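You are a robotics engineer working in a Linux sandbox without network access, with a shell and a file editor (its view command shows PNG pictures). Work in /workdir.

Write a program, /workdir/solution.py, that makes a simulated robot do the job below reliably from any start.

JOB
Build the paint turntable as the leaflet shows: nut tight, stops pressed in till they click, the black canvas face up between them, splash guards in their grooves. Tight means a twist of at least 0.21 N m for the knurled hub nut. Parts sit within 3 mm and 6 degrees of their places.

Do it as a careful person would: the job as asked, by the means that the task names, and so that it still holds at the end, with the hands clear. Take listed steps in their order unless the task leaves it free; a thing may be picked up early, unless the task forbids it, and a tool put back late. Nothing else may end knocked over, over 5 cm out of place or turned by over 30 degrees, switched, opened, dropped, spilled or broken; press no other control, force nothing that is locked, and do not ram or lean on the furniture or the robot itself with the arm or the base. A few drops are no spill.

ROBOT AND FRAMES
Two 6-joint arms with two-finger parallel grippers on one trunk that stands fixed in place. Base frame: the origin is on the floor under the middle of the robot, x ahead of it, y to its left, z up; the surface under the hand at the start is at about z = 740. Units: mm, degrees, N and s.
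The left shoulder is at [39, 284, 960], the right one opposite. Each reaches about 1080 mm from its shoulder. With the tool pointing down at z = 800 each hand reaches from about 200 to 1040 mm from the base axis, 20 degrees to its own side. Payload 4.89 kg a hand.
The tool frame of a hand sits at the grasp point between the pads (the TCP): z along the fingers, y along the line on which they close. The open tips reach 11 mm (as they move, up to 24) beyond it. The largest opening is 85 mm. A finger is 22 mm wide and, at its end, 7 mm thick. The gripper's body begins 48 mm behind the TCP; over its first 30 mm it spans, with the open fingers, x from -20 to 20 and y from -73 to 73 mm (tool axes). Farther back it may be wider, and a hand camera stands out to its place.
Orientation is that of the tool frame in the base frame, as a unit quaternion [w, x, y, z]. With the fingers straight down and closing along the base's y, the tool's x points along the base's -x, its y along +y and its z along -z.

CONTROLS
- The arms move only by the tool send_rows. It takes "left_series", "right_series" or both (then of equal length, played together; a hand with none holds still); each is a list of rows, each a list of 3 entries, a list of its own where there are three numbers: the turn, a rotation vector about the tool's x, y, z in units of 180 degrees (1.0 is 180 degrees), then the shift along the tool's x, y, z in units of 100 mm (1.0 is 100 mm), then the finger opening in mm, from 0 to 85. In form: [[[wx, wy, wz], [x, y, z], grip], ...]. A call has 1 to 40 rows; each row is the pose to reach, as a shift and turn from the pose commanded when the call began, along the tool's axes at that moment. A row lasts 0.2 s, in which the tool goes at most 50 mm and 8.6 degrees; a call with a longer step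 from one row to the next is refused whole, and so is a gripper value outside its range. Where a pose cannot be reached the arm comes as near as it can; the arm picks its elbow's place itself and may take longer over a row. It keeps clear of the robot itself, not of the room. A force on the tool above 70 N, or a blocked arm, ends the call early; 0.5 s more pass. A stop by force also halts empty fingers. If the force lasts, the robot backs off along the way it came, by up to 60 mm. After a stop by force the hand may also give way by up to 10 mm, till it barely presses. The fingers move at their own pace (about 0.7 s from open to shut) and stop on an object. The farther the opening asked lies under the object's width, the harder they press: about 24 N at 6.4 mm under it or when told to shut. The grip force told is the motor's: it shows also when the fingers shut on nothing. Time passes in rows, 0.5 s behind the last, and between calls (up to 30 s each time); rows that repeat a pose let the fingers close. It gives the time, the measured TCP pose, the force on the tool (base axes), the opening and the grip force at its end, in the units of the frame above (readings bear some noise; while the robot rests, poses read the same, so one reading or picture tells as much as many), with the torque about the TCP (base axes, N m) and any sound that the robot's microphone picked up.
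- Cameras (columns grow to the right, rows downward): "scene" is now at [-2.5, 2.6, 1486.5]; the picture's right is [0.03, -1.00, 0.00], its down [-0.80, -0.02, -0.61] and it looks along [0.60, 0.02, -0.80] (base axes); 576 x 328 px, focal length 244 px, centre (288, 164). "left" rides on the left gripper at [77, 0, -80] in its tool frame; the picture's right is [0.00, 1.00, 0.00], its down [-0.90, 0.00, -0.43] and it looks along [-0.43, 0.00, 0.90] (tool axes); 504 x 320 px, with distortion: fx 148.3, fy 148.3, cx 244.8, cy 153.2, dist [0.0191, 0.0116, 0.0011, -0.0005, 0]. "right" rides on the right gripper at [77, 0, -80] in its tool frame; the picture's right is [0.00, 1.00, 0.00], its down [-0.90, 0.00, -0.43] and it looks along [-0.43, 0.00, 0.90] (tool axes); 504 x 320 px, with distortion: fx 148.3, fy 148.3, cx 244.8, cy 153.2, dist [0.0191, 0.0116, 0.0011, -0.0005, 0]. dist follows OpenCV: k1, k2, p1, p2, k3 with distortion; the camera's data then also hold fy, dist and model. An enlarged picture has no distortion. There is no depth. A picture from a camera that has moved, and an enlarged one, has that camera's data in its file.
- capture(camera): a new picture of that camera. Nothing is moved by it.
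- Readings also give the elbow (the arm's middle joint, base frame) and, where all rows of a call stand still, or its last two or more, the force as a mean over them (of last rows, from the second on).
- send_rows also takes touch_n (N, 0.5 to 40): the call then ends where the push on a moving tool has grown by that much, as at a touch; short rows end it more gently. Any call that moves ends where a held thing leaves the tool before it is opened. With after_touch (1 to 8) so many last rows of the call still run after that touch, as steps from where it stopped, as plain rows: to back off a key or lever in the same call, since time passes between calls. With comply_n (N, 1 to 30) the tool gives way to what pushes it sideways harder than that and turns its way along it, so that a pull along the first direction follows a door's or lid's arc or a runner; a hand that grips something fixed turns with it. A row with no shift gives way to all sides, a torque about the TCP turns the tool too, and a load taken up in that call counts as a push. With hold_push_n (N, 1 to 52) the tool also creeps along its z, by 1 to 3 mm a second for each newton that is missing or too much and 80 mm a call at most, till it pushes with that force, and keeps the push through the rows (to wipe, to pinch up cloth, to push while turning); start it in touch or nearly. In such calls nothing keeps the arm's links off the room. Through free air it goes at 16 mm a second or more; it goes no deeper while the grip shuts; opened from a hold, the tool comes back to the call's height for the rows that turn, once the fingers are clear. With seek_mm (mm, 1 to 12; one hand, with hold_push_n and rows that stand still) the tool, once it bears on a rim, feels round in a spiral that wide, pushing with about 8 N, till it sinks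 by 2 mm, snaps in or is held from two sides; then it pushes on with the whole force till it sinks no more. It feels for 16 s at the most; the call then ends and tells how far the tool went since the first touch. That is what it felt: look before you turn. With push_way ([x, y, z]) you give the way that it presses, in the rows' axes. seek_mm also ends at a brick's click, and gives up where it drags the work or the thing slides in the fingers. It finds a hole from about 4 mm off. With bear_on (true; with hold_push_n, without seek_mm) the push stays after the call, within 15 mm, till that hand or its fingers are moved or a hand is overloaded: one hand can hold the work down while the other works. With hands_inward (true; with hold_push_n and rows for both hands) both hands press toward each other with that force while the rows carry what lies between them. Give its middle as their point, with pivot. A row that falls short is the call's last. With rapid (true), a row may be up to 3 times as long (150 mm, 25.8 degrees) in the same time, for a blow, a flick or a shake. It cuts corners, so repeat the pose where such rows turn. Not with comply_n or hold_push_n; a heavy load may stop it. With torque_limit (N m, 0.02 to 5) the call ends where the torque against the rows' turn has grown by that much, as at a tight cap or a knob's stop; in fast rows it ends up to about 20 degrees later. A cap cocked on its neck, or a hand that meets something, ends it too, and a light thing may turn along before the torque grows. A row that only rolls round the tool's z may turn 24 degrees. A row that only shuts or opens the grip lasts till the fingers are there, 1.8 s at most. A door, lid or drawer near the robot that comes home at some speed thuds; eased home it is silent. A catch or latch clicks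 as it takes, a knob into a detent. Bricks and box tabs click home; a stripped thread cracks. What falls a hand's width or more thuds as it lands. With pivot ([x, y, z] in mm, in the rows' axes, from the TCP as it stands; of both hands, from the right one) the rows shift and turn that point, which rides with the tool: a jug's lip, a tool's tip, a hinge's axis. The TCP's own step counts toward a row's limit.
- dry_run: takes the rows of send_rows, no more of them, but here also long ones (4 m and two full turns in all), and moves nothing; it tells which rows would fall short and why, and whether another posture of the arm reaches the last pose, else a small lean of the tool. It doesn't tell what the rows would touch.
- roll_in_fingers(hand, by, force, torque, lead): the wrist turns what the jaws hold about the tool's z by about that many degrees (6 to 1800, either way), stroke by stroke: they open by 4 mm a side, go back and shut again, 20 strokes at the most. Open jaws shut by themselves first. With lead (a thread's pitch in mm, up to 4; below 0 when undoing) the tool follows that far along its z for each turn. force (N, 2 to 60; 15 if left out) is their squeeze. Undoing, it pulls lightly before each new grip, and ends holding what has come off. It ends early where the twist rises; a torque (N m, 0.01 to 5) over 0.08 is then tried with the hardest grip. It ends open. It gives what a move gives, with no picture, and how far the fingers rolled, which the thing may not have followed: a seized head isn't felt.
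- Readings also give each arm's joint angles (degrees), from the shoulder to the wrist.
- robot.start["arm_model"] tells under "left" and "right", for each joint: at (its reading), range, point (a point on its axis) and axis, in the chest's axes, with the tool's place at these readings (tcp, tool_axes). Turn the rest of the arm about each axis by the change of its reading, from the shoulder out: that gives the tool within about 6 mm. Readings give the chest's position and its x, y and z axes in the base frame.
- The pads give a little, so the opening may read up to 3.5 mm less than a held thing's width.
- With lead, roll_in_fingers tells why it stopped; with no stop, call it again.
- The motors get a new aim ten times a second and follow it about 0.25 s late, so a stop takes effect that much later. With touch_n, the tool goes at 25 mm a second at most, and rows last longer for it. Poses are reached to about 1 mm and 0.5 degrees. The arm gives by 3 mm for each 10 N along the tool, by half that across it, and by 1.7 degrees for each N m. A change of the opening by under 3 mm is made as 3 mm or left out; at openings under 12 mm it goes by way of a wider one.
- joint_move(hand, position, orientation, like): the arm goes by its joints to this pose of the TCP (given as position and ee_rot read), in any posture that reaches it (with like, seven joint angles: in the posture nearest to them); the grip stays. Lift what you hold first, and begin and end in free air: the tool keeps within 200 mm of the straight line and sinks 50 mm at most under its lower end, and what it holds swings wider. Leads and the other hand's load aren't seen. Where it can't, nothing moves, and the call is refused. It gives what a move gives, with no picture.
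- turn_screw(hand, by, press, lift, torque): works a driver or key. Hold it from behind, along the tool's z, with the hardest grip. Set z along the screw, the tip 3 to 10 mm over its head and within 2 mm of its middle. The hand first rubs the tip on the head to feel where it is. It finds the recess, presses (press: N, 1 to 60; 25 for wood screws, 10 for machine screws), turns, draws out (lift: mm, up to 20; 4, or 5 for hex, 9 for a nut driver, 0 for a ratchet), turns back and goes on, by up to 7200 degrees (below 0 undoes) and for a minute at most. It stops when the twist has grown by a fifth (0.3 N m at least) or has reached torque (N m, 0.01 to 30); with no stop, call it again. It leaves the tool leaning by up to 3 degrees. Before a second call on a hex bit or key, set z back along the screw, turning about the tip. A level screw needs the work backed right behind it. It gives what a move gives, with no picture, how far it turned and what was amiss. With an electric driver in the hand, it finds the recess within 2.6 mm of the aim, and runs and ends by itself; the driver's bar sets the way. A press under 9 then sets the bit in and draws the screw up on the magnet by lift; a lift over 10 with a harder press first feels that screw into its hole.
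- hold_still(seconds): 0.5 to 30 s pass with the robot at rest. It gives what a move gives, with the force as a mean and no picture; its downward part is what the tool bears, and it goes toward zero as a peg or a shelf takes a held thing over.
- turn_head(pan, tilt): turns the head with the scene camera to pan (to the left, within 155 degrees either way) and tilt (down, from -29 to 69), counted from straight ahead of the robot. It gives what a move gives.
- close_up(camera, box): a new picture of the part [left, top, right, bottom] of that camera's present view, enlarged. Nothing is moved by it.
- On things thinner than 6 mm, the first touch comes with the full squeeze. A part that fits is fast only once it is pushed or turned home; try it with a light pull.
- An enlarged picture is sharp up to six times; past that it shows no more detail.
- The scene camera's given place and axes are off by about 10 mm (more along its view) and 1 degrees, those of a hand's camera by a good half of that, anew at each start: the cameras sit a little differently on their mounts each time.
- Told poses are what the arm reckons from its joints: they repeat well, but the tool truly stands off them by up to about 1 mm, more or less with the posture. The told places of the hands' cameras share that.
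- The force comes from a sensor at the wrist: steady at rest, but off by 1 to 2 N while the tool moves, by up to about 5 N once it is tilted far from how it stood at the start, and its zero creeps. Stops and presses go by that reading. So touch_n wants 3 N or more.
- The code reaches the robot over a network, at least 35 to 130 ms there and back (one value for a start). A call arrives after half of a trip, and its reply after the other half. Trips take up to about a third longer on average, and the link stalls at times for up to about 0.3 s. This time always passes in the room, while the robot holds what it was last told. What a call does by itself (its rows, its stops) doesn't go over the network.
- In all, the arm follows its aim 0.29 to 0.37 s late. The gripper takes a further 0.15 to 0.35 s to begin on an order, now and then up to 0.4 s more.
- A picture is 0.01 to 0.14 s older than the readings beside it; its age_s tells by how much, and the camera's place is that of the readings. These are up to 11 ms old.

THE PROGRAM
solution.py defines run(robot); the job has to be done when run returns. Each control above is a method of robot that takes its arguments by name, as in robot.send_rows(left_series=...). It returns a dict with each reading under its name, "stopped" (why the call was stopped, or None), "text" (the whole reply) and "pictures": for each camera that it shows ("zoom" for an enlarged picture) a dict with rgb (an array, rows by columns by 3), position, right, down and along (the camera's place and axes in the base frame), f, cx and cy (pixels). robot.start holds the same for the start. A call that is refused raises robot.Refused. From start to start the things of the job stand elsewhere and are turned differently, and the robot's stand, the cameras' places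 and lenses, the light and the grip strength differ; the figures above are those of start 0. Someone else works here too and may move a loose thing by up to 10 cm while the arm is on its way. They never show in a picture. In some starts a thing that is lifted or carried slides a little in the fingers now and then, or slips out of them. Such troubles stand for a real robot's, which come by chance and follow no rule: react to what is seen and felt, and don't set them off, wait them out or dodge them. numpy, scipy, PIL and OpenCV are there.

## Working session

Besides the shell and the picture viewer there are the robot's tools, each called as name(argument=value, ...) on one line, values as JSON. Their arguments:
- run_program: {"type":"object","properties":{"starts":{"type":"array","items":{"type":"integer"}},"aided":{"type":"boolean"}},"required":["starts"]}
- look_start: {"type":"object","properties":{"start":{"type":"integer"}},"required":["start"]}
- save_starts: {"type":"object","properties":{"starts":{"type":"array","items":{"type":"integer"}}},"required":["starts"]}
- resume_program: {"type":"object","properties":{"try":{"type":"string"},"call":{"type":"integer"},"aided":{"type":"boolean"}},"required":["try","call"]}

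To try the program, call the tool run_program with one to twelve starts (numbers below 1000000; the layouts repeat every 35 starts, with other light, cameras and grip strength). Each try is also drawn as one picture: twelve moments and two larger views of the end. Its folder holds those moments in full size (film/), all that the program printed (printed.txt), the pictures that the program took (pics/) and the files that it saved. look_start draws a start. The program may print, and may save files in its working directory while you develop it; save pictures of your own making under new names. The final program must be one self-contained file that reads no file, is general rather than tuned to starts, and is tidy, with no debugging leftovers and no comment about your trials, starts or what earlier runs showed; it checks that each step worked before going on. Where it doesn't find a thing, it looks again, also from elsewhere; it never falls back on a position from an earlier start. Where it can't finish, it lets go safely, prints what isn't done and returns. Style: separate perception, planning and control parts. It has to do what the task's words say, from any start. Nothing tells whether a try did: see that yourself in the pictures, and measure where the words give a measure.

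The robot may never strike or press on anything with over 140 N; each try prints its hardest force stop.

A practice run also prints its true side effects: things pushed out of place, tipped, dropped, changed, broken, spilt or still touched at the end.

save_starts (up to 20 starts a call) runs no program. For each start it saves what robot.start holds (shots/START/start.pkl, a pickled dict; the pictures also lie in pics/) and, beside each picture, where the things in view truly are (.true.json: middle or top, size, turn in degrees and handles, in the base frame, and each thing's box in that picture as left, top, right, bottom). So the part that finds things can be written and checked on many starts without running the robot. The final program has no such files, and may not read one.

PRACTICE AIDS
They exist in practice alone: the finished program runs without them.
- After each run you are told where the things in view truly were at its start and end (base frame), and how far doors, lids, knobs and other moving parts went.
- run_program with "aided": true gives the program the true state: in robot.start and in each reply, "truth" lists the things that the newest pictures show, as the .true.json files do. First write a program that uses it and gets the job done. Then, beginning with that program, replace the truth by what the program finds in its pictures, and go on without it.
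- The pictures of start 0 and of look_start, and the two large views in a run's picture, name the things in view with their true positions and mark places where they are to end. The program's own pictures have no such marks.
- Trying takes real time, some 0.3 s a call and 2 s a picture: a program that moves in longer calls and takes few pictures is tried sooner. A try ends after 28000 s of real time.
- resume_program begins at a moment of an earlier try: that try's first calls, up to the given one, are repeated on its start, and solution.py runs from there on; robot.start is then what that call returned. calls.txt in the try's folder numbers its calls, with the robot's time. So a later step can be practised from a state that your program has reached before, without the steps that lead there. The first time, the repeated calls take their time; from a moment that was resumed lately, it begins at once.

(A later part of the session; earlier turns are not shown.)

```bash
cd /workdir; cat src/j_*
```

```text
# ======================================================================================
# The job, step by step as the leaflet shows it
# ======================================================================================

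NUT_TWIST, STOP_PUSHES = 0.3, (27.0, 38.0)


class Job:
    def __init__(self, robot):
        self.rig = Rig(robot)
        self.bench, self.lookout = self.rig.bench, Lookout(self.rig)
        self.carrier = Carrier(self.rig, self.lookout)
        self.left, self.right = self.rig.hands["left"], self.rig.hands["right"]
        self.clicks = collections.Counter()

    def steps(self):
        return [("find the kit", self.survey), ("lay the first washer on the base", self.first_washer),
                ("put on the thrust bearing", self.bearing), ("put on the hub", self.hub),
                ("lay in the orange arm", self.orange_arm), ("lay the green arm across it", self.green_arm),
                ("lay on the second washer", self.second_washer), ("put on the nut", self.nut),
                ("tighten the nut", self.tighten_nut), ("put in the stops", self.stops),
                ("press the stops home", self.press_stops), ("lay in the canvas", self.canvas),
                ("square the cross to the base", self.square_cross), ("put in the splash guards", self.guards)]

    def the(self, shape):
        return self.bench.all(shape)[0]

    def loose(self, shape):
        """One of this kind that is not mounted yet."""
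        return min((t for t in self.bench.all(shape) if not t.parent), key=lambda t: t.pose.p[1] - t.pose.p[0])

    def mounted(self, shape):
        return sum(thing.parent is not None for thing in self.bench.all(shape))

    def bars(self):
        return [self.the(ORANGE_BAR), self.the(GREEN_BAR)]

    def see_cross(self, hand):
        self.rig.give_room(hand)
        self.lookout.update_cross(hand)

    def survey(self):
        for hand in (self.right, self.left):
            hand.go(hand.pose.at_height(max(PARKED[hand.side].p[2], hand.pose.p[2])))
            hand.sweep([solve_joints(hand.side, PARKED[hand.side])], 44, 7.8)
        self.lookout.overview()
        self.lookout.calibrate(self.left)
        self.lookout.measure_leaflet(self.left)
        self.lookout.calibrate(self.right)
        self.rig.give_room(self.left)
        self.lookout.take_stock(self.left)

    def on_spindle(self, shape, poses):
        entry = SPINDLE_TOP - poses[0].p[2]
        self.carrier.mount(self.loose(shape), Seat(self.bench.base, poses, entry, SPINDLE_TIP, 0.3))

    def on_stud(self, shape, parent, poses, marks, turn):
        entry = self.the(HUB).pose.p[2] + STUD_TOP - (parent.pose @ poses[0]).p[2]
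        self.carrier.mount(self.loose(shape), Seat(parent, poses, entry, marks, turn))

    def first_washer(self):
        self.on_spindle(WASHER, turns_at(0, PLATE_TOP))

    def bearing(self):
        self.on_spindle(BEARING, turns_at(0, PLATE_TOP + WASHER.height))

    def hub(self):
        self.on_spindle(HUB, turns_at(0, PLATE_TOP + WASHER.height + BEARING.height, QUARTERS))

    def orange_arm(self):
        self.on_stud(ORANGE_BAR, self.the(HUB), turns_at(0, HUB_DECK, QUARTERS), LUG_MARKS, 8)

    def green_arm(self):
        self.on_stud(GREEN_BAR, self.the(ORANGE_BAR), turns_at(0, 0, (90, 270)), NOTCH_MARKS, 8)

    def second_washer(self):
        self.on_stud(WASHER, self.the(HUB), turns_at(0, HUB_DECK + BAR_HEIGHT), STUD_TIP, 0.3)

    def nut(self):
        self.on_stud(NUT, self.the(HUB), turns_at(0, STUD_TOP - 8), STUD_TIP, 0.3)

    def straddle_bar(self, hand, options, opening):
        """Puts the fingers on either side of a bar's end, at the first of some tool poses to which there is a way."""
        self.rig.give_room(hand)
        hand.grip = opening
        for tool in options:
            try:
                self.rig.travel(hand, tool.raised(40))
            except NoWay:
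                continue
            if hand.feel(tool, 4.0, 3.0) > 3:
                hand.go(tool.raised(40))
                raise Setback("the fingers did not get round the cross arm")
            return tool
        raise Setback("there is no way to the cross arm")

    def tighten_nut(self):
        """The left hand keeps the cross from turning while the right one runs the nut down."""
        nut, holder, turner = self.the(NUT), self.left, self.right
        tight = self.the(HUB).pose.p[2] + HUB_DECK + BAR_HEIGHT + WASHER.height
        self.see_cross(holder)
        over_nut = tips_at(nut.pose(3.5 * EZ), tool_down(EZ), 46)
        space = self.rig.space(holder, other_at=over_nut)
        holds = [straddle(end, 85, lean, 32) for end in bar_ends(self.bars()) for lean in (45, 55, 35)]
        self.straddle_bar(holder, cheapest(holds, lambda t: space.line_cost([t, t.raised(40)], gripper_balls(32))), 32)
        turner.grip = 46.0
        self.rig.travel(turner, over_nut.raised(40))
        if not self.lookout.update(turner, nut):
            raise Setback("the nut is not to be seen")
        over_nut = tips_at(nut.pose(3.5 * EZ), tool_down(EZ), 46)
        turner.settle(over_nut.raised(40))
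        is_tight = turner.feel(over_nut, 5.0) < 2 and turner.screw(nut.pose.p[2] - tight, NUT_PITCH, NUT_TWIST)
        turner.go(turner.pose.raised(40), over_nut.raised(40))
        if is_tight:
            nut.pose = nut.pose.at_height(tight)
            is_tight = self.lookout.confirm(turner, nut)
        self.rig.park(turner)
        holder.go(holder.pose.raised(40))
        if not is_tight:
            raise Setback("the nut did not come tight")

    def stops(self):
        """A peg that misses its hole tips the cross till nearly the same depth, so these seats allow little slack."""
        self.see_cross(self.left)
        for bar, x in list(itertools.product(self.bars(), (STOP_CIRCLE, -STOP_CIRCLE)))[self.mounted(STOP):]:
            seat = Seat(bar, turns_at(x, BAR_HEIGHT + 1), 9, ring(10, BAR_HEIGHT, x)[::4, :3], 1.0, 0.3)
            self.carrier.mount(self.loose(STOP), seat)

    def cross_turned(self, angle, plan):
        """What a planner gives if the cross were turned by an angle."""
        hub = self.the(HUB)
        pose = hub.pose
        self.bench.move(hub, pose.turned(angle * EZ))
        result = plan()
        self.bench.move(hub, pose)
        return result

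    def turn_cross(self, angle, tolerance):
        """Turns the cross by one of its ends."""
        hand, hub = self.left, self.the(HUB)
        goal = hub.pose.yaw + angle
        for _ in range(4):
            angle = wrap(goal - hub.pose.yaw)
            if abs(angle) < tolerance:
                return
            rotor = [t for t in self.bench.things if t.rides_on(hub)]
            space, sweep = self.rig.space_alone(hand, rotor), angle + math.copysign(1.2, angle)

            def arc(tool, count):
                return [tool.turned(a * EZ, hub.pose.p) for a in np.linspace(0, sweep, count)]

            ends = cheapest([straddle(end, 94, 0, 36) for end in bar_ends(self.bars())],
                            lambda tool: space.line_cost(arc(tool, 4), gripper_balls(36)))
            tool = self.straddle_bar(hand, ends, 36)
            hand.jaws(28)
            hand.play(paced(lambda t: tool.turned(t * sweep * EZ, hub.pose.p), 6, 3), touch_n=7.0)
            hand.jaws(36)
            hand.go(hand.pose.raised(45), step=12)
            self.bench.move(hub, hub.pose.turned(angle * EZ))
            self.lookout.update_cross(hand)
        raise Setback("the cross does not stay as it is turned")

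    def press_stops(self):
        for bar in self.bars():
            if self.clicks[bar] < 2:
                self.press_pair(bar)

    def press_pair(self, bar):
        """Presses the stops of a bar together, one with each hand, so that the cross does not tip."""
        pair = [stop for stop in self.bench.all(STOP) if stop.parent is bar]

        def plan():
            spaces = [self.rig.space_alone(hand) for hand in (self.left, self.right)]
            return pressing_poses(spaces, [stop.pose(STOP.height * EZ) for stop in pair])

        self.see_cross(self.left)
        if plan()[1] is None:
            self.turn_cross(min((45, -45), key=lambda angle: self.cross_turned(angle, plan)[0]), 6)
        tools = plan()[1]
        if tools is None:
            raise Setback("the hands cannot get at two opposite stops")
        for side, hand in self.rig.hands.items():
            hand.grip = 0.0
            self.rig.travel(hand, tools[side].raised(25))
        for side, hand in self.rig.hands.items():
            stop = min(pair, key=lambda s: s.pose.gap(tools[side])[0])
            seen = self.lookout.sight(hand, stop)
            if not seen:
                raise Setback("a stop is not under the fingers")
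            tools[side] = tools[side].shifted(seen.p - stop.pose.p)
        for push in STOP_PUSHES:
            self.clicks[bar] += self.rig.press_both(tools, push)
            if self.clicks[bar] >= 2:
                break
        else:
            print(f"Heard {self.clicks[bar]} of 2 clicks on the {bar.shape.name}, pressing with {push} N.")
        for stop in pair:
            stop.pose = stop.pose.at_height(bar.pose.p[2] + BAR_HEIGHT)

    def canvas(self):
        canvas, hub = self.the(CANVAS), self.the(HUB)
        seat = Seat(hub, turns_at(0, HUB_DECK + BAR_HEIGHT + 10, QUARTERS), 14)
        self.see_cross(self.left)
        pose = next(self.lookout.sights_from_above(self.left, canvas, 235, 20), None)
        if pose:
            canvas.pose = pose
        else:
            self.lookout.find_again(self.left, canvas)

        def cost():
            return min((plan.cost for plan in self.carrier.plans(canvas, seat)), default=math.inf)

        self.turn_cross(min(range(-45, 45, 15), key=lambda angle: self.cross_turned(angle, cost) + abs(angle) / 90), 4)
        self.see_cross(self.right)
        self.carrier.mount(canvas, seat)

    def square_cross(self):
        self.turn_cross(wrap(self.bench.base.pose.yaw - self.the(CANVAS).pose.yaw, 90), 2.5)

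    def guards(self):
        for side in QUARTERS[self.mounted(GUARD):]:
            frame = upright(0, 0, 0, side)
            grooves = frame(np.vstack([ring(4, POST_TOP, GROOVE, y)[::4, :3] for y in (114, -114)]))
            poses = [frame @ pose for pose in turns_at(GROOVE, PLATE_TOP, (90, 270))]
            self.carrier.mount(self.loose(GUARD), Seat(self.bench.base, poses, POST_TOP - PLATE_TOP, grooves, 2.0))

    def perform(self, name, step):
        """Does a step, taking it up again after a setback."""
        for tries_left in (3, 2, 1, 0):
            try:
                return step()
            except Setback as setback:
                if not tries_left or self.left.load or self.right.load:
                    raise
                print(f"Again: {name}, as {setback}.")

    def withdraw(self):
        """Sets down whatever a hand still holds and takes both hands away."""
        for hand in (self.left, self.right):
            try:
                if hand.load:
                    hand.feel(hand.pose.raised(TABLE_Z - 3 - hand.load.pose.p[2]), 4.0)
                    hand.let_go(min(85.0, hand.width + 12))
                    hand.go(hand.pose.shifted(-50 * hand.pose.R[:, 2]), step=14)
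                if self.bench.leaflet:
                    self.rig.park(hand)
            except Setback as setback:
                print(f"The {hand.side} hand stays where it is: {setback}.")


def run(robot):
    job = Job(robot)
    steps = job.steps()
    try:
        while steps:
            job.perform(*steps[0])
            steps.pop(0)
    except (Missing, Setback) as reason:
        print(f"Stopped, as {reason}. Not done: {'; '.join(name for name, _ in steps)}.")
    job.withdraw()
```

```bash
cd /workdir; for s in 2 8; do echo ==== $s; cat runs/027_start$s/log.txt | cut -c1-230; done
```

```text
==== 2
[17 36s] cal left [1.47 0.99 2.55] [ 0.42 -0.2   0.25]  | err [1.5 0.2 0.5] yaw 0.0 truetilt 0
[30 72s] cal right [ 0.47 -1.18 -5.73] [ 0.67 -0.28  0.23]  | err [0.7 0.9 0.5] yaw -0.0 truetilt 0
[40 112s] stock [ 649.13 -239.79  740.  ] 2.008704250077804 [('washe', 843.0, -1.0), ('thrus', 362.0, -46.0), ('stop', 448.0, 85.0), ('hub n', 263.0, 18.0), ('washe', 843.0, 72.0), ('green', 994.0, -226.0), ('splas', 362.0, -138.0
[41 116s] plan stop left cost 0.7 wide 39 drop 0.0
[41 116s] tour stop
[42 116s] sight l stop merit 0.97 sup 0.97 col 1.00 shown 1.00 n 112 (1 fits) moved [ 0.39 -0.32] 0.0 | err [ 1.9 -0.2  0. ] yaw 0.0 truetilt 0
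[44 120s]    send_rows [('l', [447.8, 84.9, 779.9], [-0.1, 0.1, 0.1], 39.3)]   
[45 121s] seize l stop True width 26.0 force 26.8 tool [447.7  84.9 779.9] [ 0. -0. -1.]
[48 126s] load l stop merit 0.97 sup 0.97 col 0.89 shown 0.85 n 89 (2 fits) hold change [0.12 0.15 0.  ] [ 0.09 -0.27  0.  ]  | err [1.9 0.4 0.1] yaw 0.0 truetilt 0
[50 130s] load l stop merit 0.60 sup 0.93 col 0.35 shown 0.89 n 93 (2 fits) hold change [-0.23  0.18  0.  ] [0.02 0.04 0.  ]  | err [1.7 0.4 0.1] yaw 0.0 truetilt 1
[52 134s]    send_rows [('l', [447.8, 84.1, 780.2], [0.0, 0.4, 0.5], 26.0)] stopped in row 11 (left hand): the force on the tool changed by as much as was asked; the commanded pose now l  
[52 134s] lower True off [-0.1  -0.32  0.3 ]
[55 139s] plan stop left cost 0.8 wide 39 drop 0.0
[55 139s] tour stop
[56 139s] sight l stop merit 0.97 sup 0.97 col 1.00 shown 1.00 n 112 (1 fits) moved [0.38 0.63] 0.0 | err [1.7 0.2 0. ] yaw 0.0 truetilt 0
[57 142s]    send_rows [('l', [393.8, 84.9, 780.3], [0.0, 0.1, 0.3], 39.6)]   
[58 144s] seize l stop True width 26.0 force 26.7 tool [393.8  84.9 780.3] [-0. -0. -1.]
[61 149s] load l stop merit 0.96 sup 0.96 col 0.92 shown 0.86 n 90 (2 fits) hold change [-0.32 -0.11  0.  ] [ 0.02 -0.49  0.  ]  | err [1.9 0.3 0.1] yaw 0.0 truetilt 0
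[63 153s] load l stop merit 0.64 sup 0.95 col 0.38 shown 0.83 n 87 (2 fits) hold change [-0.19  0.1  -0.  ] [ 0.01 -0.16  0.  ]  | err [ 1.8  0.4 -0.5] yaw 0.0 truetilt 0
[67 159s]    send_rows [('l', [393.5, 85.2, 780.3], [-0.1, -0.1, -0.1], 26.0)] stopped in row 11 (left hand): the force on the tool changed by as much as was asked; the commanded pose now l  
[67 159s] lower True off [ 0.21 -0.49 -0.  ]
[70 165s] plan stop left cost 0.8 wide 39 drop 0.0
[70 165s] tour stop
[71 165s] sight l stop merit 0.96 sup 0.96 col 1.00 shown 1.00 n 112 (1 fits) moved [0.16 0.14] 0.0 | err [ 1.6 -0.   0. ] yaw 0.0 truetilt 0
[72 168s]    send_rows [('l', [339.4, 84.6, 780.8], [0.0, -0.2, 0.1], 39.6)]   
[73 169s] seize l stop True width 26.0 force 26.9 tool [339.5  85.  780.7] [-0.   -0.01 -1.  ]
[76 174s] load l stop merit 0.96 sup 0.96 col 0.94 shown 0.89 n 93 (2 fits) hold change [-0.37  0.36  0.  ] [-0.15 -0.5  -0.  ]  | err [1.5 0.2 0.3] yaw 0.0 truetilt 1
[78 178s] load l stop merit 0.79 sup 0.95 col 0.53 shown 0.85 n 89 (2 fits) hold change [ 0.03 -0.17  0.  ] [-0.1  -0.11 -0.  ]  | err [1.4 0.1 0.3] yaw 0.0 truetilt 0
[82 184s]    send_rows [('l', [339.6, 84.8, 780.6], [0.0, 0.0, 0.1], 26.0)] stopped in row 11 (left hand): the force on the tool changed by as much as was asked; the commanded pose now l  
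[82 184s] lower True off [ 0.45 -0.02 -0.2 ]
[86 192s] sight l canvas merit 0.82 sup 0.82 col 1.00 shown 1.00 n 158 (1 fits) moved [-0.25  1.12] 0.2 | err [0.6 0.8 0. ] yaw 0.0 truetilt 0
[86 192s] FAILED Missing('no hand can get at the canvas')
[87 199s] plan splash guard left cost 0.6 wide 22 drop 0.0
[88 199s] sight l splash guard merit 0.78 sup 0.96 col 0.51 shown 0.84 n 163 (1 fits) moved [0.42 0.72] 0.0 | err [1.8 0.8 0.5] yaw 0.1 truetilt 0
[90 204s]    send_rows [('l', [344.8, -207.7, 842.1], [-0.4, 0.3, 0.0], 21.6)]   
[91 205s] seize l splash guard True width 4.8 force 31.6 tool [ 344.8 -207.8  842.1] [-0. -0. -1.]
[94 213s] sight l base merit 0.91 sup 0.91 col 1.00 shown 0.60 n 261 (1 fits) moved [ 1.18 -0.5 ] 0.1 | err [1.8 0.4 0.5] yaw 0.0 truetilt 0
[96 214s] load l splash guard merit 0.89 sup 0.95 col 0.64 shown 0.58 n 68 (47 fits) hold change [ 2.2  0.7 -0. ] [-0.01  1.78  0.08]  | err [ 1.1  1.  -0. ] yaw 0.0 truetilt 0
[100 222s]    send_rows [('l', [778.9, -41.4, 872.9], [0.3, -0.1, -2.5], 4.8)] stopped in row 18 (left hand): the force on the tool changed by as much as was asked; the commanded pose now l  
[101 223s]    send_rows [('l', [778.9, -41.6, 872.0], [-0.2, -0.4, -2.7], 4.8)] stopped in row 3 (left hand): the force on the tool changed by as much as was asked; the commanded pose now li  
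[102 224s]    send_rows [('l', [778.2, -41.5, 866.1], [-0.1, -0.9, -3.5], 4.8)] stopped in row 4 (left hand): the force on the tool changed by as much as was asked; the commanded pose now li  
[103 226s]    send_rows [('l', [778.7, -41.7, 865.3], [0.0, -0.7, -2.5], 4.8)] stopped in row 4 (left hand): the force on the tool changed by as much as was asked; the commanded pose now li  
[104 227s]    send_rows [('l', [778.4, -41.6, 864.4], [0.6, -0.5, -2.7], 4.8)] stopped in row 3 (left hand): the force on the tool changed by as much as was asked; the commanded pose now li  
[105 228s]    send_rows [('l', [778.4, -41.9, 859.4], [-0.1, -0.6, -3.2], 4.8)] stopped in row 4 (left hand): the force on the tool changed by as much as was asked; the commanded pose now li  
[106 229s]    send_rows [('l', [778.2, -41.8, 857.5], [0.3, -0.9, -3.2], 4.8)] stopped in row 4 (left hand): the force on the tool changed by as much as was asked; the commanded pose now li  
[107 231s]    send_rows [('l', [778.4, -41.9, 856.4], [1.3, -1.5, -2.6], 4.8)] stopped in row 4 (left hand): the force on the tool changed by as much as was asked; the commanded pose now li  
[107 231s] lower False off [-0.23 -0.21  3.81]
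[110 235s] sight l base merit 0.90 sup 0.90 col 1.00 shown 0.61 n 268 (1 fits) moved [-0.31 -0.04] 0.0 | err [1.5 0.4 0.5] yaw 0.1 truetilt 0
[112 237s] load l splash guard merit 0.78 sup 0.97 col 0.50 shown 0.59 n 70 (2 fits) hold change [ 0.66 -0.53 -0.  ] [-0.02  0.51  0.01]  | err [ 0.9  0.2 -0.6] yaw 0.1 truetilt 1
[116 242s]    send_rows [('l', [778.9, -40.6, 914.7], [0.1, 0.3, -1.1], 4.8)] stopped in row 9 (left hand): the force on the tool changed by as much as was asked; the commanded pose now li  
[117 243s]    send_rows [('l', [778.7, -40.2, 914.1], [0.7, 0.6, -0.9], 4.8)] stopped in row 2 (left hand): the force on the tool changed by as much as was asked; the commanded pose now li  
[118 244s]    send_rows [('l', [778.7, -40.2, 914.0], [0.1, 1.0, -0.3], 4.8)] stopped in row 2 (left hand): the force on the tool changed by as much as was asked; the commanded pose now li  
[118 244s] lower False off [-0.18  1.26 61.54]
[121 247s] sight l base merit 0.92 sup 0.92 col 1.00 shown 0.60 n 261 (1 fits) moved [ 0.13 -0.01] -0.0 | err [1.7 0.4 0.5] yaw 0.1 truetilt 0
[123 248s] load l splash guard merit 0.94 sup 0.94 col 0.71 shown 0.55 n 65 (2 fits) hold change [-0.42  0.41 -0.  ] [-0.01 -0.13 -0.02]  | err [ 1.2  0.5 -0.5] yaw 0.1 truetilt 3
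[127 253s]    send_rows [('l', [779.4, -41.4, 915.7], [0.1, 1.1, -0.2], 4.8)] stopped in row 9 (left hand): the force on the tool changed by as much as was asked; the commanded pose now li  
[128 254s]    send_rows [('l', [779.6, -41.0, 914.9], [0.4, 0.6, -1.2], 4.8)] stopped in row 3 (left hand): the force on the tool changed by as much as was asked; the commanded pose now li  
[129 255s]    send_rows [('l', [779.7, -40.9, 914.6], [0.7, 1.0, -1.0], 4.8)] stopped in row 2 (left hand): the force on the tool changed by as much as was asked; the commanded pose now li  
[129 255s] lower False off [ 0.07  0.43 62.12]
[132 258s] sight l base merit 0.91 sup 0.91 col 1.00 shown 0.61 n 268 (1 fits) moved [-0.22  0.15] 0.0 | err [1.5 0.5 0.5] yaw 0.1 truetilt 0
[134 260s] load l splash guard merit 0.86 sup 0.97 col 0.58 shown 0.55 n 65 (2 fits) hold change [-0.49 -0.06 -0.  ] [-0.   -0.55 -0.  ]  | err [1.5 0.5 0.3] yaw 0.1 truetilt 3
[138 265s]    send_rows [('l', [778.1, -42.0, 915.7], [0.1, -0.3, -1.5], 4.8)] stopped in row 9 (left hand): the force on the tool changed by as much as was asked; the commanded pose now li  
[139 266s]    send_rows [('l', [778.2, -41.7, 915.3], [0.5, 1.4, -0.7], 4.8)] stopped in row 3 (left hand): the force on the tool changed by as much as was asked; the commanded pose now li  
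[139 266s] lower False off [ 0.73 -0.1  62.67]
[142 269s] sight l base merit 0.91 sup 0.91 col 1.00 shown 0.61 n 265 (1 fits) moved [-0.16 -0.2 ] 0.0 | err [1.3 0.3 0.5] yaw 0.1 truetilt 0
[144 270s] load l splash guard merit 0.74 sup 0.95 col 0.48 shown 0.57 n 67 (2 fits) hold change [ 0.35  0.15 -0.  ] [-0.01  0.33  0.01]  | err [ 1.1  1.4 -0.8] yaw 0.1 truetilt 3
[148 275s]    send_rows [('l', [778.4, -42.3, 915.1], [0.2, 0.1, -1.4], 4.8)] stopped in row 9 (left hand): the force on the tool changed by as much as was asked; the commanded pose now li  
[149 276s]    send_rows [('l', [778.6, -42.2, 914.8], [0.4, 0.2, -1.2], 4.8)] stopped in row 2 (left hand): the force on the tool changed by as much as was asked; the commanded pose now li  
[149 276s] lower False off [ 0.43  0.35 62.26]
[152 279s] sight l base merit 0.91 sup 0.91 col 1.00 shown 0.61 n 267 (1 fits) moved [0.38 0.07] -0.0 | err [1.7 0.4 0.5] yaw 0.1 truetilt 0
[154 280s] load l splash guard merit 0.83 sup 0.94 col 0.58 shown 0.57 n 67 (2 fits) hold change [-0.25  0.26  0.  ] [ 0.   -0.39  0.03]  | err [ 1.1  0.9 -0.9] yaw 0.1 truetilt 4
[157 285s]    send_rows [('l', [779.0, -41.2, 913.9], [0.2, 0.3, -0.9], 4.8)] stopped in row 9 (left hand): the force on the tool changed by as much as was asked; the commanded pose now li  
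[158 286s]    send_rows [('l', [778.3, -41.0, 912.5], [0.4, 0.6, -1.3], 4.8)] stopped in row 3 (left hand): the force on the tool changed by as much as was asked; the commanded pose now li  
[159 287s]    send_rows [('l', [778.5, -40.9, 911.7], [0.7, 0.0, -1.0], 4.8)] stopped in row 3 (left hand): the force on the tool changed by as much as was asked; the commanded pose now li  
[160 288s]    send_rows [('l', [778.5, -41.4, 910.6], [0.7, 0.3, -1.2], 4.8)] stopped in row 3 (left hand): the force on the tool changed by as much as was asked; the commanded pose now li  
[161 289s]    send_rows [('l', [778.4, -41.2, 908.9], [0.1, -0.6, -1.3], 4.8)] stopped in row 2 (left hand): the force on the tool changed by as much as was asked; the commanded pose now li  
[162 290s]    send_rows [('l', [778.4, -41.6, 906.9], [0.4, 0.1, -1.2], 4.8)] stopped in row 3 (left hand): the force on the tool changed by as much as was asked; the commanded pose now li  
[163 292s]    send_rows [('l', [778.2, -41.4, 905.9], [0.0, 0.2, -1.2], 4.8)] stopped in row 3 (left hand): the force on the tool changed by as much as was asked; the commanded pose now li  
[164 293s]    send_rows [('l', [778.5, -41.2, 904.9], [0.3, 0.5, -1.2], 4.8)] stopped in row 2 (left hand): the force on the tool changed by as much as was asked; the commanded pose now li  
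[164 293s] lower False off [ 0.22 -0.27 52.25]
[167 296s] sight l base merit 0.92 sup 0.92 col 1.00 shown 0.61 n 267 (1 fits) moved [-0.1   0.27] 0.0 | err [1.6 0.7 0.5] yaw 0.1 truetilt 0
[169 297s] load l splash guard merit 0.88 sup 0.97 col 0.61 shown 0.57 n 67 (2 fits) hold change [-1.88 -0.3   0.  ] [ 0.01 -2.04  0.12]  | err [ 1.8  2.9 -2.6] yaw -0.1 truetilt 8
[171 301s]    send_rows [('l', [778.5, -43.4, 909.7], [0.2, -0.3, -0.8], 4.8)] stopped in row 10 (left hand): the force on the tool changed by as much as was asked; the commanded pose now l  
[172 302s]    send_rows [('l', [779.0, -43.7, 907.6], [0.1, -0.1, -1.2], 4.8)] stopped in row 3 (left hand): the force on the tool changed by as much as was asked; the commanded pose now li  
[173 303s]    send_rows [('l', [779.1, -43.3, 906.2], [0.0, 0.0, -1.0], 4.8)] stopped in row 3 (left hand): the force on the tool changed by as much as was asked; the commanded pose now li  
[174 304s]    send_rows [('l', [779.0, -43.6, 905.2], [0.0, 0.5, -1.0], 4.8)] stopped in row 2 (left hand): the force on the tool changed by as much as was asked; the commanded pose now li  
[175 305s]    send_rows [('l', [779.0, -43.7, 904.1], [0.3, 0.1, -1.0], 4.8)] stopped in row 3 (left hand): the force on the tool changed by as much as was asked; the commanded pose now li  
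[176 306s]    send_rows [('l', [778.8, -44.0, 901.8], [-0.1, -0.1, -1.0], 4.8)] stopped in row 3 (left hand): the force on the tool changed by as much as was asked; the commanded pose now li  
[177 307s]    send_rows [('l', [779.1, -43.6, 900.8], [0.0, -0.3, -1.0], 4.8)] stopped in row 2 (left hand): the force on the tool changed by as much as was asked; the commanded pose now li  
[178 308s]    send_rows [('l', [778.7, -43.8, 899.7], [-0.2, 0.1, -0.6], 4.8)] stopped in row 3 (left hand): the force on the tool changed by as much as was asked; the commanded pose now li  
[178 308s] lower False off [ 0.38 -0.63 46.47]
[181 312s] sight l base merit 0.91 sup 0.91 col 1.00 shown 0.58 n 253 (1 fits) moved [-0.03 -0.15] -0.0 | err [1.5 0.5 0.5] yaw 0.1 truetilt 0
[183 313s] load l splash guard merit 0.77 sup 0.94 col 0.52 shown 0.53 n 63 (47 fits) hold change [-6.64 -0.11 -1.28] [ 0.03 -4.79 -0.07]  | err [ 1.7  1.5 -2.8] yaw 0.3 truetilt 10
[187 320s]    send_rows [('l', [778.1, -44.2, 909.1], [0.2, -0.1, -0.9], 4.8)] stopped in row 10 (left hand): the force on the tool changed by as much as was asked; the commanded pose now l  
[188 321s]    send_rows [('l', [778.4, -44.2, 907.9], [0.0, 0.1, -1.3], 4.8)] stopped in row 3 (left hand): the force on the tool changed by as much as was asked; the commanded pose now li  
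[189 322s]    send_rows [('l', [778.4, -44.8, 906.5], [0.3, 0.0, -0.8], 4.8)] stopped in row 3 (left hand): the force on the tool changed by as much as was asked; the commanded pose now li  
[190 323s]    send_rows [('l', [778.7, -44.9, 905.3], [0.0, 0.0, -1.3], 4.8)] stopped in row 3 (left hand): the force on the tool changed by as much as was asked; the commanded pose now li  
[191 324s]    send_rows [('l', [779.1, -44.2, 903.2], [0.0, -0.1, -1.3], 4.8)] stopped in row 3 (left hand): the force on the tool changed by as much as was asked; the commanded pose now li  
[192 325s]    send_rows [('l', [778.5, -44.7, 903.2], [-0.2, 0.2, -0.4], 4.8)] stopped in row 3 (left hand): the force on the tool changed by as much as was asked; the commanded pose now li  
[192 325s] lower False off [-0.12 -0.03 49.63]
[195 328s] sight l base merit 0.91 sup 0.91 col 1.00 shown 0.61 n 267 (1 fits) moved [ 0.08 -0.28] 0.0 | err [1.6 0.2 0.5] yaw 0.1 truetilt 0
[197 330s] load l splash guard merit 0.80 sup 0.94 col 0.55 shown 0.54 n 63 (47 fits) hold change [-5.08 -0.07 -1.26] [ 0.23 -2.34 -0.1 ]  | err [ 1.3  0.5 -2.9] yaw 0.5 truetilt 8
[201 336s]    send_rows [('l', [778.3, -43.6, 908.8], [-0.3, -0.2, -0.6], 4.8)] stopped in row 11 (left hand): the force on the tool changed by as much as was asked; the commanded pose now l  
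< truncated lines 105-234 >
...329s]    send_rows [('l', [533.4, 8.5, 900.9], [-0.6, -0.2, -1.3], 4.8)] stopped in row 3 (left hand): the force on the tool changed by as much as was asked; the commanded pose now li  
[164 329s] lower False off [ 0.15  3.41 50.16]
[167 332s] sight l base merit 0.92 sup 0.92 col 0.99 shown 0.44 n 193 (1 fits) moved [ 0.05 -0.03] -0.1 | err [ 0.  -0.3  0.5] yaw -0.1 truetilt 0
[169 334s] load l splash guard merit 0.91 sup 0.98 col 0.63 shown 0.49 n 98 (47 fits) hold change [-2.04  0.22 -0.  ] [-0.1  -1.47 -0.05]  | err [ 0.8 -1.3 -1.6] yaw 0.0 truetilt 7
[172 339s]    send_rows [('l', [531.4, 4.2, 909.6], [0.8, 0.2, -0.5], 5.3)] stopped in row 10 (left hand): the force on the tool changed by as much as was asked; the commanded pose now l  
[173 340s]    send_rows [('l', [531.1, 4.5, 906.9], [0.6, -0.2, -1.4], 5.3)] stopped in row 3 (left hand): the force on the tool changed by as much as was asked; the commanded pose now li  
[174 341s]    send_rows [('l', [531.5, 4.1, 905.3], [1.6, 0.6, -1.7], 5.3)] stopped in row 3 (left hand): the force on the tool changed by as much as was asked; the commanded pose now li  
[175 342s]    send_rows [('l', [531.6, 4.1, 904.5], [0.5, -0.1, -0.5], 5.3)] stopped in row 3 (left hand): the force on the tool changed by as much as was asked; the commanded pose now li  
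[176 344s]    send_rows [('l', [531.5, 4.0, 902.2], [1.5, 0.2, -0.4], 5.3)] stopped in row 3 (left hand): the force on the tool changed by as much as was asked; the commanded pose now li  
[177 345s]    send_rows [('l', [531.3, 4.3, 899.4], [0.2, -0.5, -0.3], 5.3)] stopped in row 4 (left hand): the force on the tool changed by as much as was asked; the commanded pose now li  
[178 346s]    send_rows [('l', [531.0, 4.1, 898.2], [-0.6, 0.8, -0.5], 4.8)] stopped in row 3 (left hand): the force on the tool changed by as much as was asked; the commanded pose now li  
[179 347s]    send_rows [('l', [530.9, 3.9, 894.1], [-0.9, 0.2, -0.5], 4.8)] stopped in row 4 (left hand): the force on the tool changed by as much as was asked; the commanded pose now li  
[179 347s] lower False off [-0.39 -0.89 42.52]
[182 351s] sight l base merit 0.92 sup 0.92 col 0.99 shown 0.41 n 167 (1 fits) moved [ 0.05 -0.11] 0.0 | err [ 0.1 -0.4  0.5] yaw -0.1 truetilt 0
[184 353s] load l splash guard merit 0.87 sup 0.96 col 0.61 shown 0.49 n 97 (2 fits) hold change [-1.09 -0.17  0.  ] [ 0.05 -4.    0.04]  | err [ 0.6  5.  -5. ] yaw -0.1 truetilt 13
[188 359s]    send_rows [('l', [532.9, -1.8, 900.2], [-0.2, 0.9, -0.6], 4.8)] stopped in row 13 (left hand): the force on the tool changed by as much as was asked; the commanded pose now l  
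[189 360s]    send_rows [('l', [532.9, -1.6, 899.2], [-0.9, 0.0, -1.0], 4.8)] stopped in row 3 (left hand): the force on the tool changed by as much as was asked; the commanded pose now li  
[190 361s]    send_rows [('l', [532.8, -1.8, 898.2], [-0.2, 0.0, -0.1], 4.8)] stopped in row 3 (left hand): the force on the tool changed by as much as was asked; the commanded pose now li  
[191 362s]    send_rows [('l', [532.8, -1.6, 897.3], [-1.4, 0.1, -0.9], 4.8)] stopped in row 3 (left hand): the force on the tool changed by as much as was asked; the commanded pose now li  
[192 364s]    send_rows [('l', [533.1, -1.4, 893.0], [-0.8, 0.4, -0.3], 4.8)] stopped in row 3 (left hand): the force on the tool changed by as much as was asked; the commanded pose now li  
[193 365s]    send_rows [('l', [532.3, -1.3, 891.8], [-0.1, 0.4, 0.0], 4.8)] stopped in row 3 (left hand): the force on the tool changed by as much as was asked; the commanded pose now li  
[194 366s]    send_rows [('l', [532.8, -1.6, 889.5], [-0.6, -0.3, -0.2], 4.8)] stopped in row 3 (left hand): the force on the tool changed by as much as was asked; the commanded pose now li  
[195 367s]    send_rows [('l', [532.7, -1.4, 886.2], [-0.6, 0.0, -0.4], 4.8)] stopped in row 4 (left hand): the force on the tool changed by as much as was asked; the commanded pose now li  
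[195 367s] lower False off [ 0.3   0.53 33.48]
[198 371s] sight l base merit 0.93 sup 0.93 col 0.99 shown 0.42 n 184 (1 fits) moved [-0.37  0.32] -0.0 | err [-0.3 -0.1  0.5] yaw -0.1 truetilt 0
[200 373s] load l splash guard merit 0.81 sup 0.95 col 0.56 shown 0.45 n 90 (47 fits) hold change [-16.73   0.37 -13.34] [ -0.15 -11.7   -0.06]  | err [ 0.6 -2.9 -1.3] yaw 0.1 truetilt 16
[204 379s]    send_rows [('l', [531.8, 3.0, 916.3], [-1.9, -4.5, -0.2], 4.8)] stopped in row 6 (left hand): the force on the tool changed by as much as was asked; the commanded pose now li  
[205 380s]    send_rows [('l', [531.7, 3.5, 916.9], [-1.5, -4.3, -0.1], 4.8)] stopped in row 3 (left hand): the force on the tool changed by as much as was asked; the commanded pose now li  
[205 380s] lower False off [-0.19  1.57 67.73]
[208 383s] sight l base merit 0.94 sup 0.94 col 0.99 shown 0.47 n 205 (1 fits) moved [-1.    0.76] -0.5 | err [-0.3 -0.4  0.5] yaw 0.4 truetilt 0
[210 385s] load l splash guard merit 0.80 sup 0.99 col 0.50 shown 0.44 n 87 (47 fits) hold change [-2.07 -0.34 -0.  ] [ 0.06 -0.93  0.05]  | err [ 0.6 -1.4 -4.8] yaw -0.7 truetilt 9
[214 391s]    send_rows [('l', [531.2, 2.4, 917.9], [-1.1, -0.9, 0.2], 4.8)] stopped in row 6 (left hand): the force on the tool changed by as much as was asked; the commanded pose now li  
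[215 393s]    send_rows [('l', [531.4, 2.3, 915.3], [-1.3, -2.6, -0.2], 4.8)] stopped in row 6 (left hand): the force on the tool changed by as much as was asked; the commanded pose now li  
[216 394s]    send_rows [('l', [531.6, 2.4, 911.1], [-0.5, -2.5, -1.1], 4.8)] stopped in row 5 (left hand): the force on the tool changed by as much as was asked; the commanded pose now li  
[217 395s]    send_rows [('l', [531.2, 2.5, 911.3], [-1.0, -1.5, -0.4], 4.8)] stopped in row 3 (left hand): the force on the tool changed by as much as was asked; the commanded pose now li  
[217 395s] lower False off [ 0.06 -0.64 60.93]
[220 399s] sight l base merit 0.93 sup 0.93 col 0.99 shown 0.46 n 198 (1 fits) moved [0.23 0.17] -0.0 | err [-0.1 -0.2  0.5] yaw 0.4 truetilt 0
[222 401s] load l splash guard merit 0.98 sup 0.98 col 0.74 shown 0.44 n 87 (47 fits) hold change [-2.04  0.04 -0.  ] [0.08 0.01 0.03]  | err [-0.1 -2.8 -5.7] yaw 0.1 truetilt 8
[224 406s]    send_rows [('l', [531.9, 5.5, 896.8], [-1.3, 0.0, -0.5], 4.8)] stopped in row 13 (left hand): the force on the tool changed by as much as was asked; the commanded pose now l  
[225 407s]    send_rows [('l', [531.4, 5.5, 891.7], [-0.7, 0.1, -0.9], 4.8)] stopped in row 4 (left hand): the force on the tool changed by as much as was asked; the commanded pose now li  
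[226 408s]    send_rows [('l', [531.5, 5.2, 887.2], [-0.5, -0.2, -1.0], 4.8)] stopped in row 3 (left hand): the force on the tool changed by as much as was asked; the commanded pose now li  
[227 410s]    send_rows [('l', [531.7, 5.2, 883.4], [-0.8, -0.1, -0.9], 4.8)] stopped in row 3 (left hand): the force on the tool changed by as much as was asked; the commanded pose now li  
[228 411s]    send_rows [('l', [531.8, 5.5, 880.3], [-0.4, 0.0, -0.1], 4.8)] stopped in row 4 (left hand): the force on the tool changed by as much as was asked; the commanded pose now li  
[229 412s]    send_rows [('l', [531.9, 5.2, 875.8], [-0.2, -0.2, -0.2], 4.8)] stopped in row 4 (left hand): the force on the tool changed by as much as was asked; the commanded pose now li  
[230 414s]    send_rows [('l', [531.2, 4.9, 874.7], [-0.8, -0.7, -0.4], 4.8)] stopped in row 3 (left hand): the force on the tool changed by as much as was asked; the commanded pose now li  
[231 415s]    send_rows [('l', [531.3, 4.8, 874.2], [-1.1, -0.5, -0.3], 4.8)] stopped in row 3 (left hand): the force on the tool changed by as much as was asked; the commanded pose now li  
[231 415s] lower False off [-0.11 -0.3  22.81]
[234 419s] sight l base merit 0.93 sup 0.93 col 0.99 shown 0.48 n 207 (1 fits) moved [-0.28 -0.17] 0.0 | err [-0.4 -0.4  0.5] yaw 0.4 truetilt 0
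[236 421s] load l splash guard merit 0.64 sup 0.95 col 0.37 shown 0.42 n 83 (47 fits) hold change [-10.01   0.25 -15.65] [ -0.1  -11.49  -0.09]  | err [ 0.7 -5.4 -3.6] yaw -0.1 truetilt 18
[240 427s]    send_rows [('l', [531.0, 3.8, 916.7], [-1.3, -0.6, -0.3], 4.8)] stopped in row 4 (left hand): the force on the tool changed by as much as was asked; the commanded pose now li  
[241 429s]    send_rows [('l', [530.7, 2.7, 906.1], [-1.5, -2.8, -0.2], 4.8)] stopped in row 8 (left hand): the force on the tool changed by as much as was asked; the commanded pose now li  
[242 430s]    send_rows [('l', [531.8, 3.4, 904.0], [-0.8, -1.4, -0.9], 4.8)] stopped in row 4 (left hand): the force on the tool changed by as much as was asked; the commanded pose now li  
[243 432s]    send_rows [('l', [531.1, 3.2, 890.1], [0.1, -1.1, -0.7], 4.8)] stopped in row 6 (left hand): the force on the tool changed by as much as was asked; the commanded pose now li  
[244 433s]    send_rows [('l', [531.6, 3.1, 890.6], [-1.4, 0.0, -0.8], 4.8)] stopped in row 2 (left hand): the force on the tool changed by as much as was asked; the commanded pose now li  
[244 433s] lower False off [ 0.68 -0.65 43.55]
[247 440s] load l splash guard merit 0.98 sup 0.98 col 0.71 shown 0.45 n 89 (47 fits) hold change [-2.19 -0.56 -9.46] [ 0.16 -5.78 -0.04]  | err [ 5.5  0.1 -0.4] yaw 0.3 truetilt 10
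[251 447s]    send_rows [('l', [346.9, -86.7, 835.8], [2.8, 2.5, 1.9], 4.8)] stopped in row 12 (left hand): the force on the tool changed by as much as was asked; the commanded pose now l  
[252 448s]    send_rows [('l', [347.8, -87.0, 835.9], [2.4, 2.1, 2.2], 5.3)] stopped in row 4 (left hand): the force on the tool changed by as much as was asked; the commanded pose now li  
[252 448s] lower False off [-0.1   0.37  3.92]
[254 450s] load l splash guard merit 0.98 sup 0.99 col 0.69 shown 0.45 n 89 (2 fits) hold change [-0.25 -0.   -0.  ] [-0.17  1.16  0.12]  | err [ 7.3  0.5 -1.3] yaw -0.1 truetilt 5
[257 454s]    send_rows [('l', [346.0, -87.0, 836.5], [2.0, 2.1, 1.1], 4.8)] stopped in row 13 (left hand): the force on the tool changed by as much as was asked; the commanded pose now l  
[258 456s]    send_rows [('l', [346.1, -86.9, 836.5], [2.1, 1.9, 1.2], 5.3)] stopped in row 4 (left hand): the force on the tool changed by as much as was asked; the commanded pose now li  
[258 456s] lower False off [0.11 0.46 4.58]
[260 457s] load l splash guard merit 0.98 sup 0.99 col 0.70 shown 0.49 n 97 (2 fits) hold change [-0.08  0.22 -0.  ] [ 0.03  0.01 -0.07]  | err [ 6.9  0.4 -0.5] yaw 0.2 truetilt 6
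[263 462s]    send_rows [('l', [346.2, -86.0, 836.7], [1.9, 2.6, 1.1], 4.8)] stopped in row 12 (left hand): the force on the tool changed by as much as was asked; the commanded pose now l  
[264 464s]    send_rows [('l', [346.3, -86.0, 836.6], [2.7, 1.8, 0.6], 4.8)] stopped in row 4 (left hand): the force on the tool changed by as much as was asked; the commanded pose now li  
[264 464s] lower False off [0.38 0.53 4.62]
[266 465s] load l splash guard merit 0.87 sup 1.00 col 0.57 shown 0.45 n 89 (2 fits) hold change [-0.02 -0.28 -0.  ] [ 0.08 -0.09  0.07]  | err [ 7.3 -0.3 -1.2] yaw 0.3 truetilt 6
[269 470s]    send_rows [('l', [346.1, -88.0, 836.8], [2.8, 2.3, 1.0], 5.3)] stopped in row 12 (left hand): the force on the tool changed by as much as was asked; the commanded pose now l  
[270 471s]    send_rows [('l', [346.2, -88.2, 836.7], [2.7, 2.1, 0.7], 5.3)] stopped in row 3 (left hand): the force on the tool changed by as much as was asked; the commanded pose now li  
[270 471s] lower False off [0.16 0.21 4.7 ]
[272 473s] load l splash guard merit 0.82 sup 0.87 col 0.65 shown 0.50 n 99 (2 fits) hold change [ 0.46  0.09 -0.  ] [-0.09  0.11 -0.01]  | err [ 6.6  0.  -1.1] yaw 0.1 truetilt 5
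[275 477s]    send_rows [('l', [347.5, -87.4, 836.7], [2.9, 2.2, 1.7], 5.3)] stopped in row 12 (left hand): the force on the tool changed by as much as was asked; the commanded pose now l  
[276 479s]    send_rows [('l', [347.6, -87.4, 836.7], [2.8, 1.9, 0.9], 4.8)] stopped in row 4 (left hand): the force on the tool changed by as much as was asked; the commanded pose now li  
[276 479s] lower False off [0.41 0.02 5.05]
[278 480s] load l splash guard merit 0.99 sup 0.99 col 0.71 shown 0.43 n 86 (2 fits) hold change [-0.31  0.18 -0.  ] [ 0.02 -0.56 -0.15]  | err [ 6.   0.2 -0.8] yaw 0.1 truetilt 6
[282 486s]    send_rows [('l', [345.6, -87.5, 836.2], [2.8, 2.0, 0.8], 5.3)] stopped in row 13 (left hand): the force on the tool changed by as much as was asked; the commanded pose now l  
[283 487s]    send_rows [('l', [345.6, -87.5, 836.2], [2.3, 1.8, 1.0], 5.3)] stopped in row 3 (left hand): the force on the tool changed by as much as was asked; the commanded pose now li  
[283 487s] lower False off [-0.22 -0.06  4.2 ]
[285 489s] load l splash guard merit 0.83 sup 1.00 col 0.53 shown 0.44 n 87 (2 fits) hold change [ 0.12 -0.12 -0.  ] [ 0.04 -0.15  0.17]  | err [ 6.2  0.4 -0.5] yaw -0.0 truetilt 5
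[287 493s]    send_rows [('l', [346.6, -87.1, 836.0], [2.6, 3.0, 0.7], 5.3)] stopped in row 12 (left hand): the force on the tool changed by as much as was asked; the commanded pose now l  
[288 494s]    send_rows [('l', [346.9, -86.9, 835.8], [0.7, 2.7, 1.9], 5.3)] stopped in row 3 (left hand): the force on the tool changed by as much as was asked; the commanded pose now li  
[288 494s] lower False off [-0.23  0.75  3.86]
[290 496s] load l splash guard merit 0.87 sup 0.87 col 0.71 shown 0.49 n 97 (2 fits) hold change [-0.04 -0.13 -0.  ] [ 0.02  0.7  -0.04]  | err [ 6.8 -0.1 -1.2] yaw 0.2 truetilt 5
[294 501s]    send_rows [('l', [346.2, -87.3, 836.5], [2.6, 2.1, 1.3], 4.8)] stopped in row 12 (left hand): the force on the tool changed by as much as was asked; the commanded pose now l  
[295 503s]    send_rows [('l', [346.3, -87.2, 836.4], [1.5, 2.4, 1.8], 4.8)] stopped in row 4 (left hand): the force on the tool changed by as much as was asked; the commanded pose now li  
[295 503s] lower False off [0.25 0.1  4.59]
[297 504s] load l splash guard merit 0.93 sup 0.98 col 0.65 shown 0.44 n 87 (2 fits) hold change [-0.04  0.24 -0.  ] [ 0.01 -0.14 -0.13]  | err [ 6.3 -0.1 -0.6] yaw 0.3 truetilt 6
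[301 510s]    send_rows [('l', [346.5, -87.6, 836.7], [2.8, 1.9, 1.6], 4.8)] stopped in row 12 (left hand): the force on the tool changed by as much as was asked; the commanded pose now l  
[302 511s]    send_rows [('l', [346.6, -87.5, 836.6], [1.8, 2.3, 2.3], 5.3)] stopped in row 3 (left hand): the force on the tool changed by as much as was asked; the commanded pose now li  
[302 511s] lower False off [ 0.37 -0.02  4.72]
[303 513s] FAILED Setback('the splash guard does not go onto its seat')
[303 513s] PRINT Stopped, as the splash guard does not go onto its seat. Not done: light.
[304 515s]    send_rows [('l', [346.3, -87.5, 836.1], [2.8, 2.2, 1.3], 4.8)] stopped in row 10 (left hand): the force on the tool changed by as much as was asked; the commanded pose now l  
[307 525s] END cpu 49 pics 64
```

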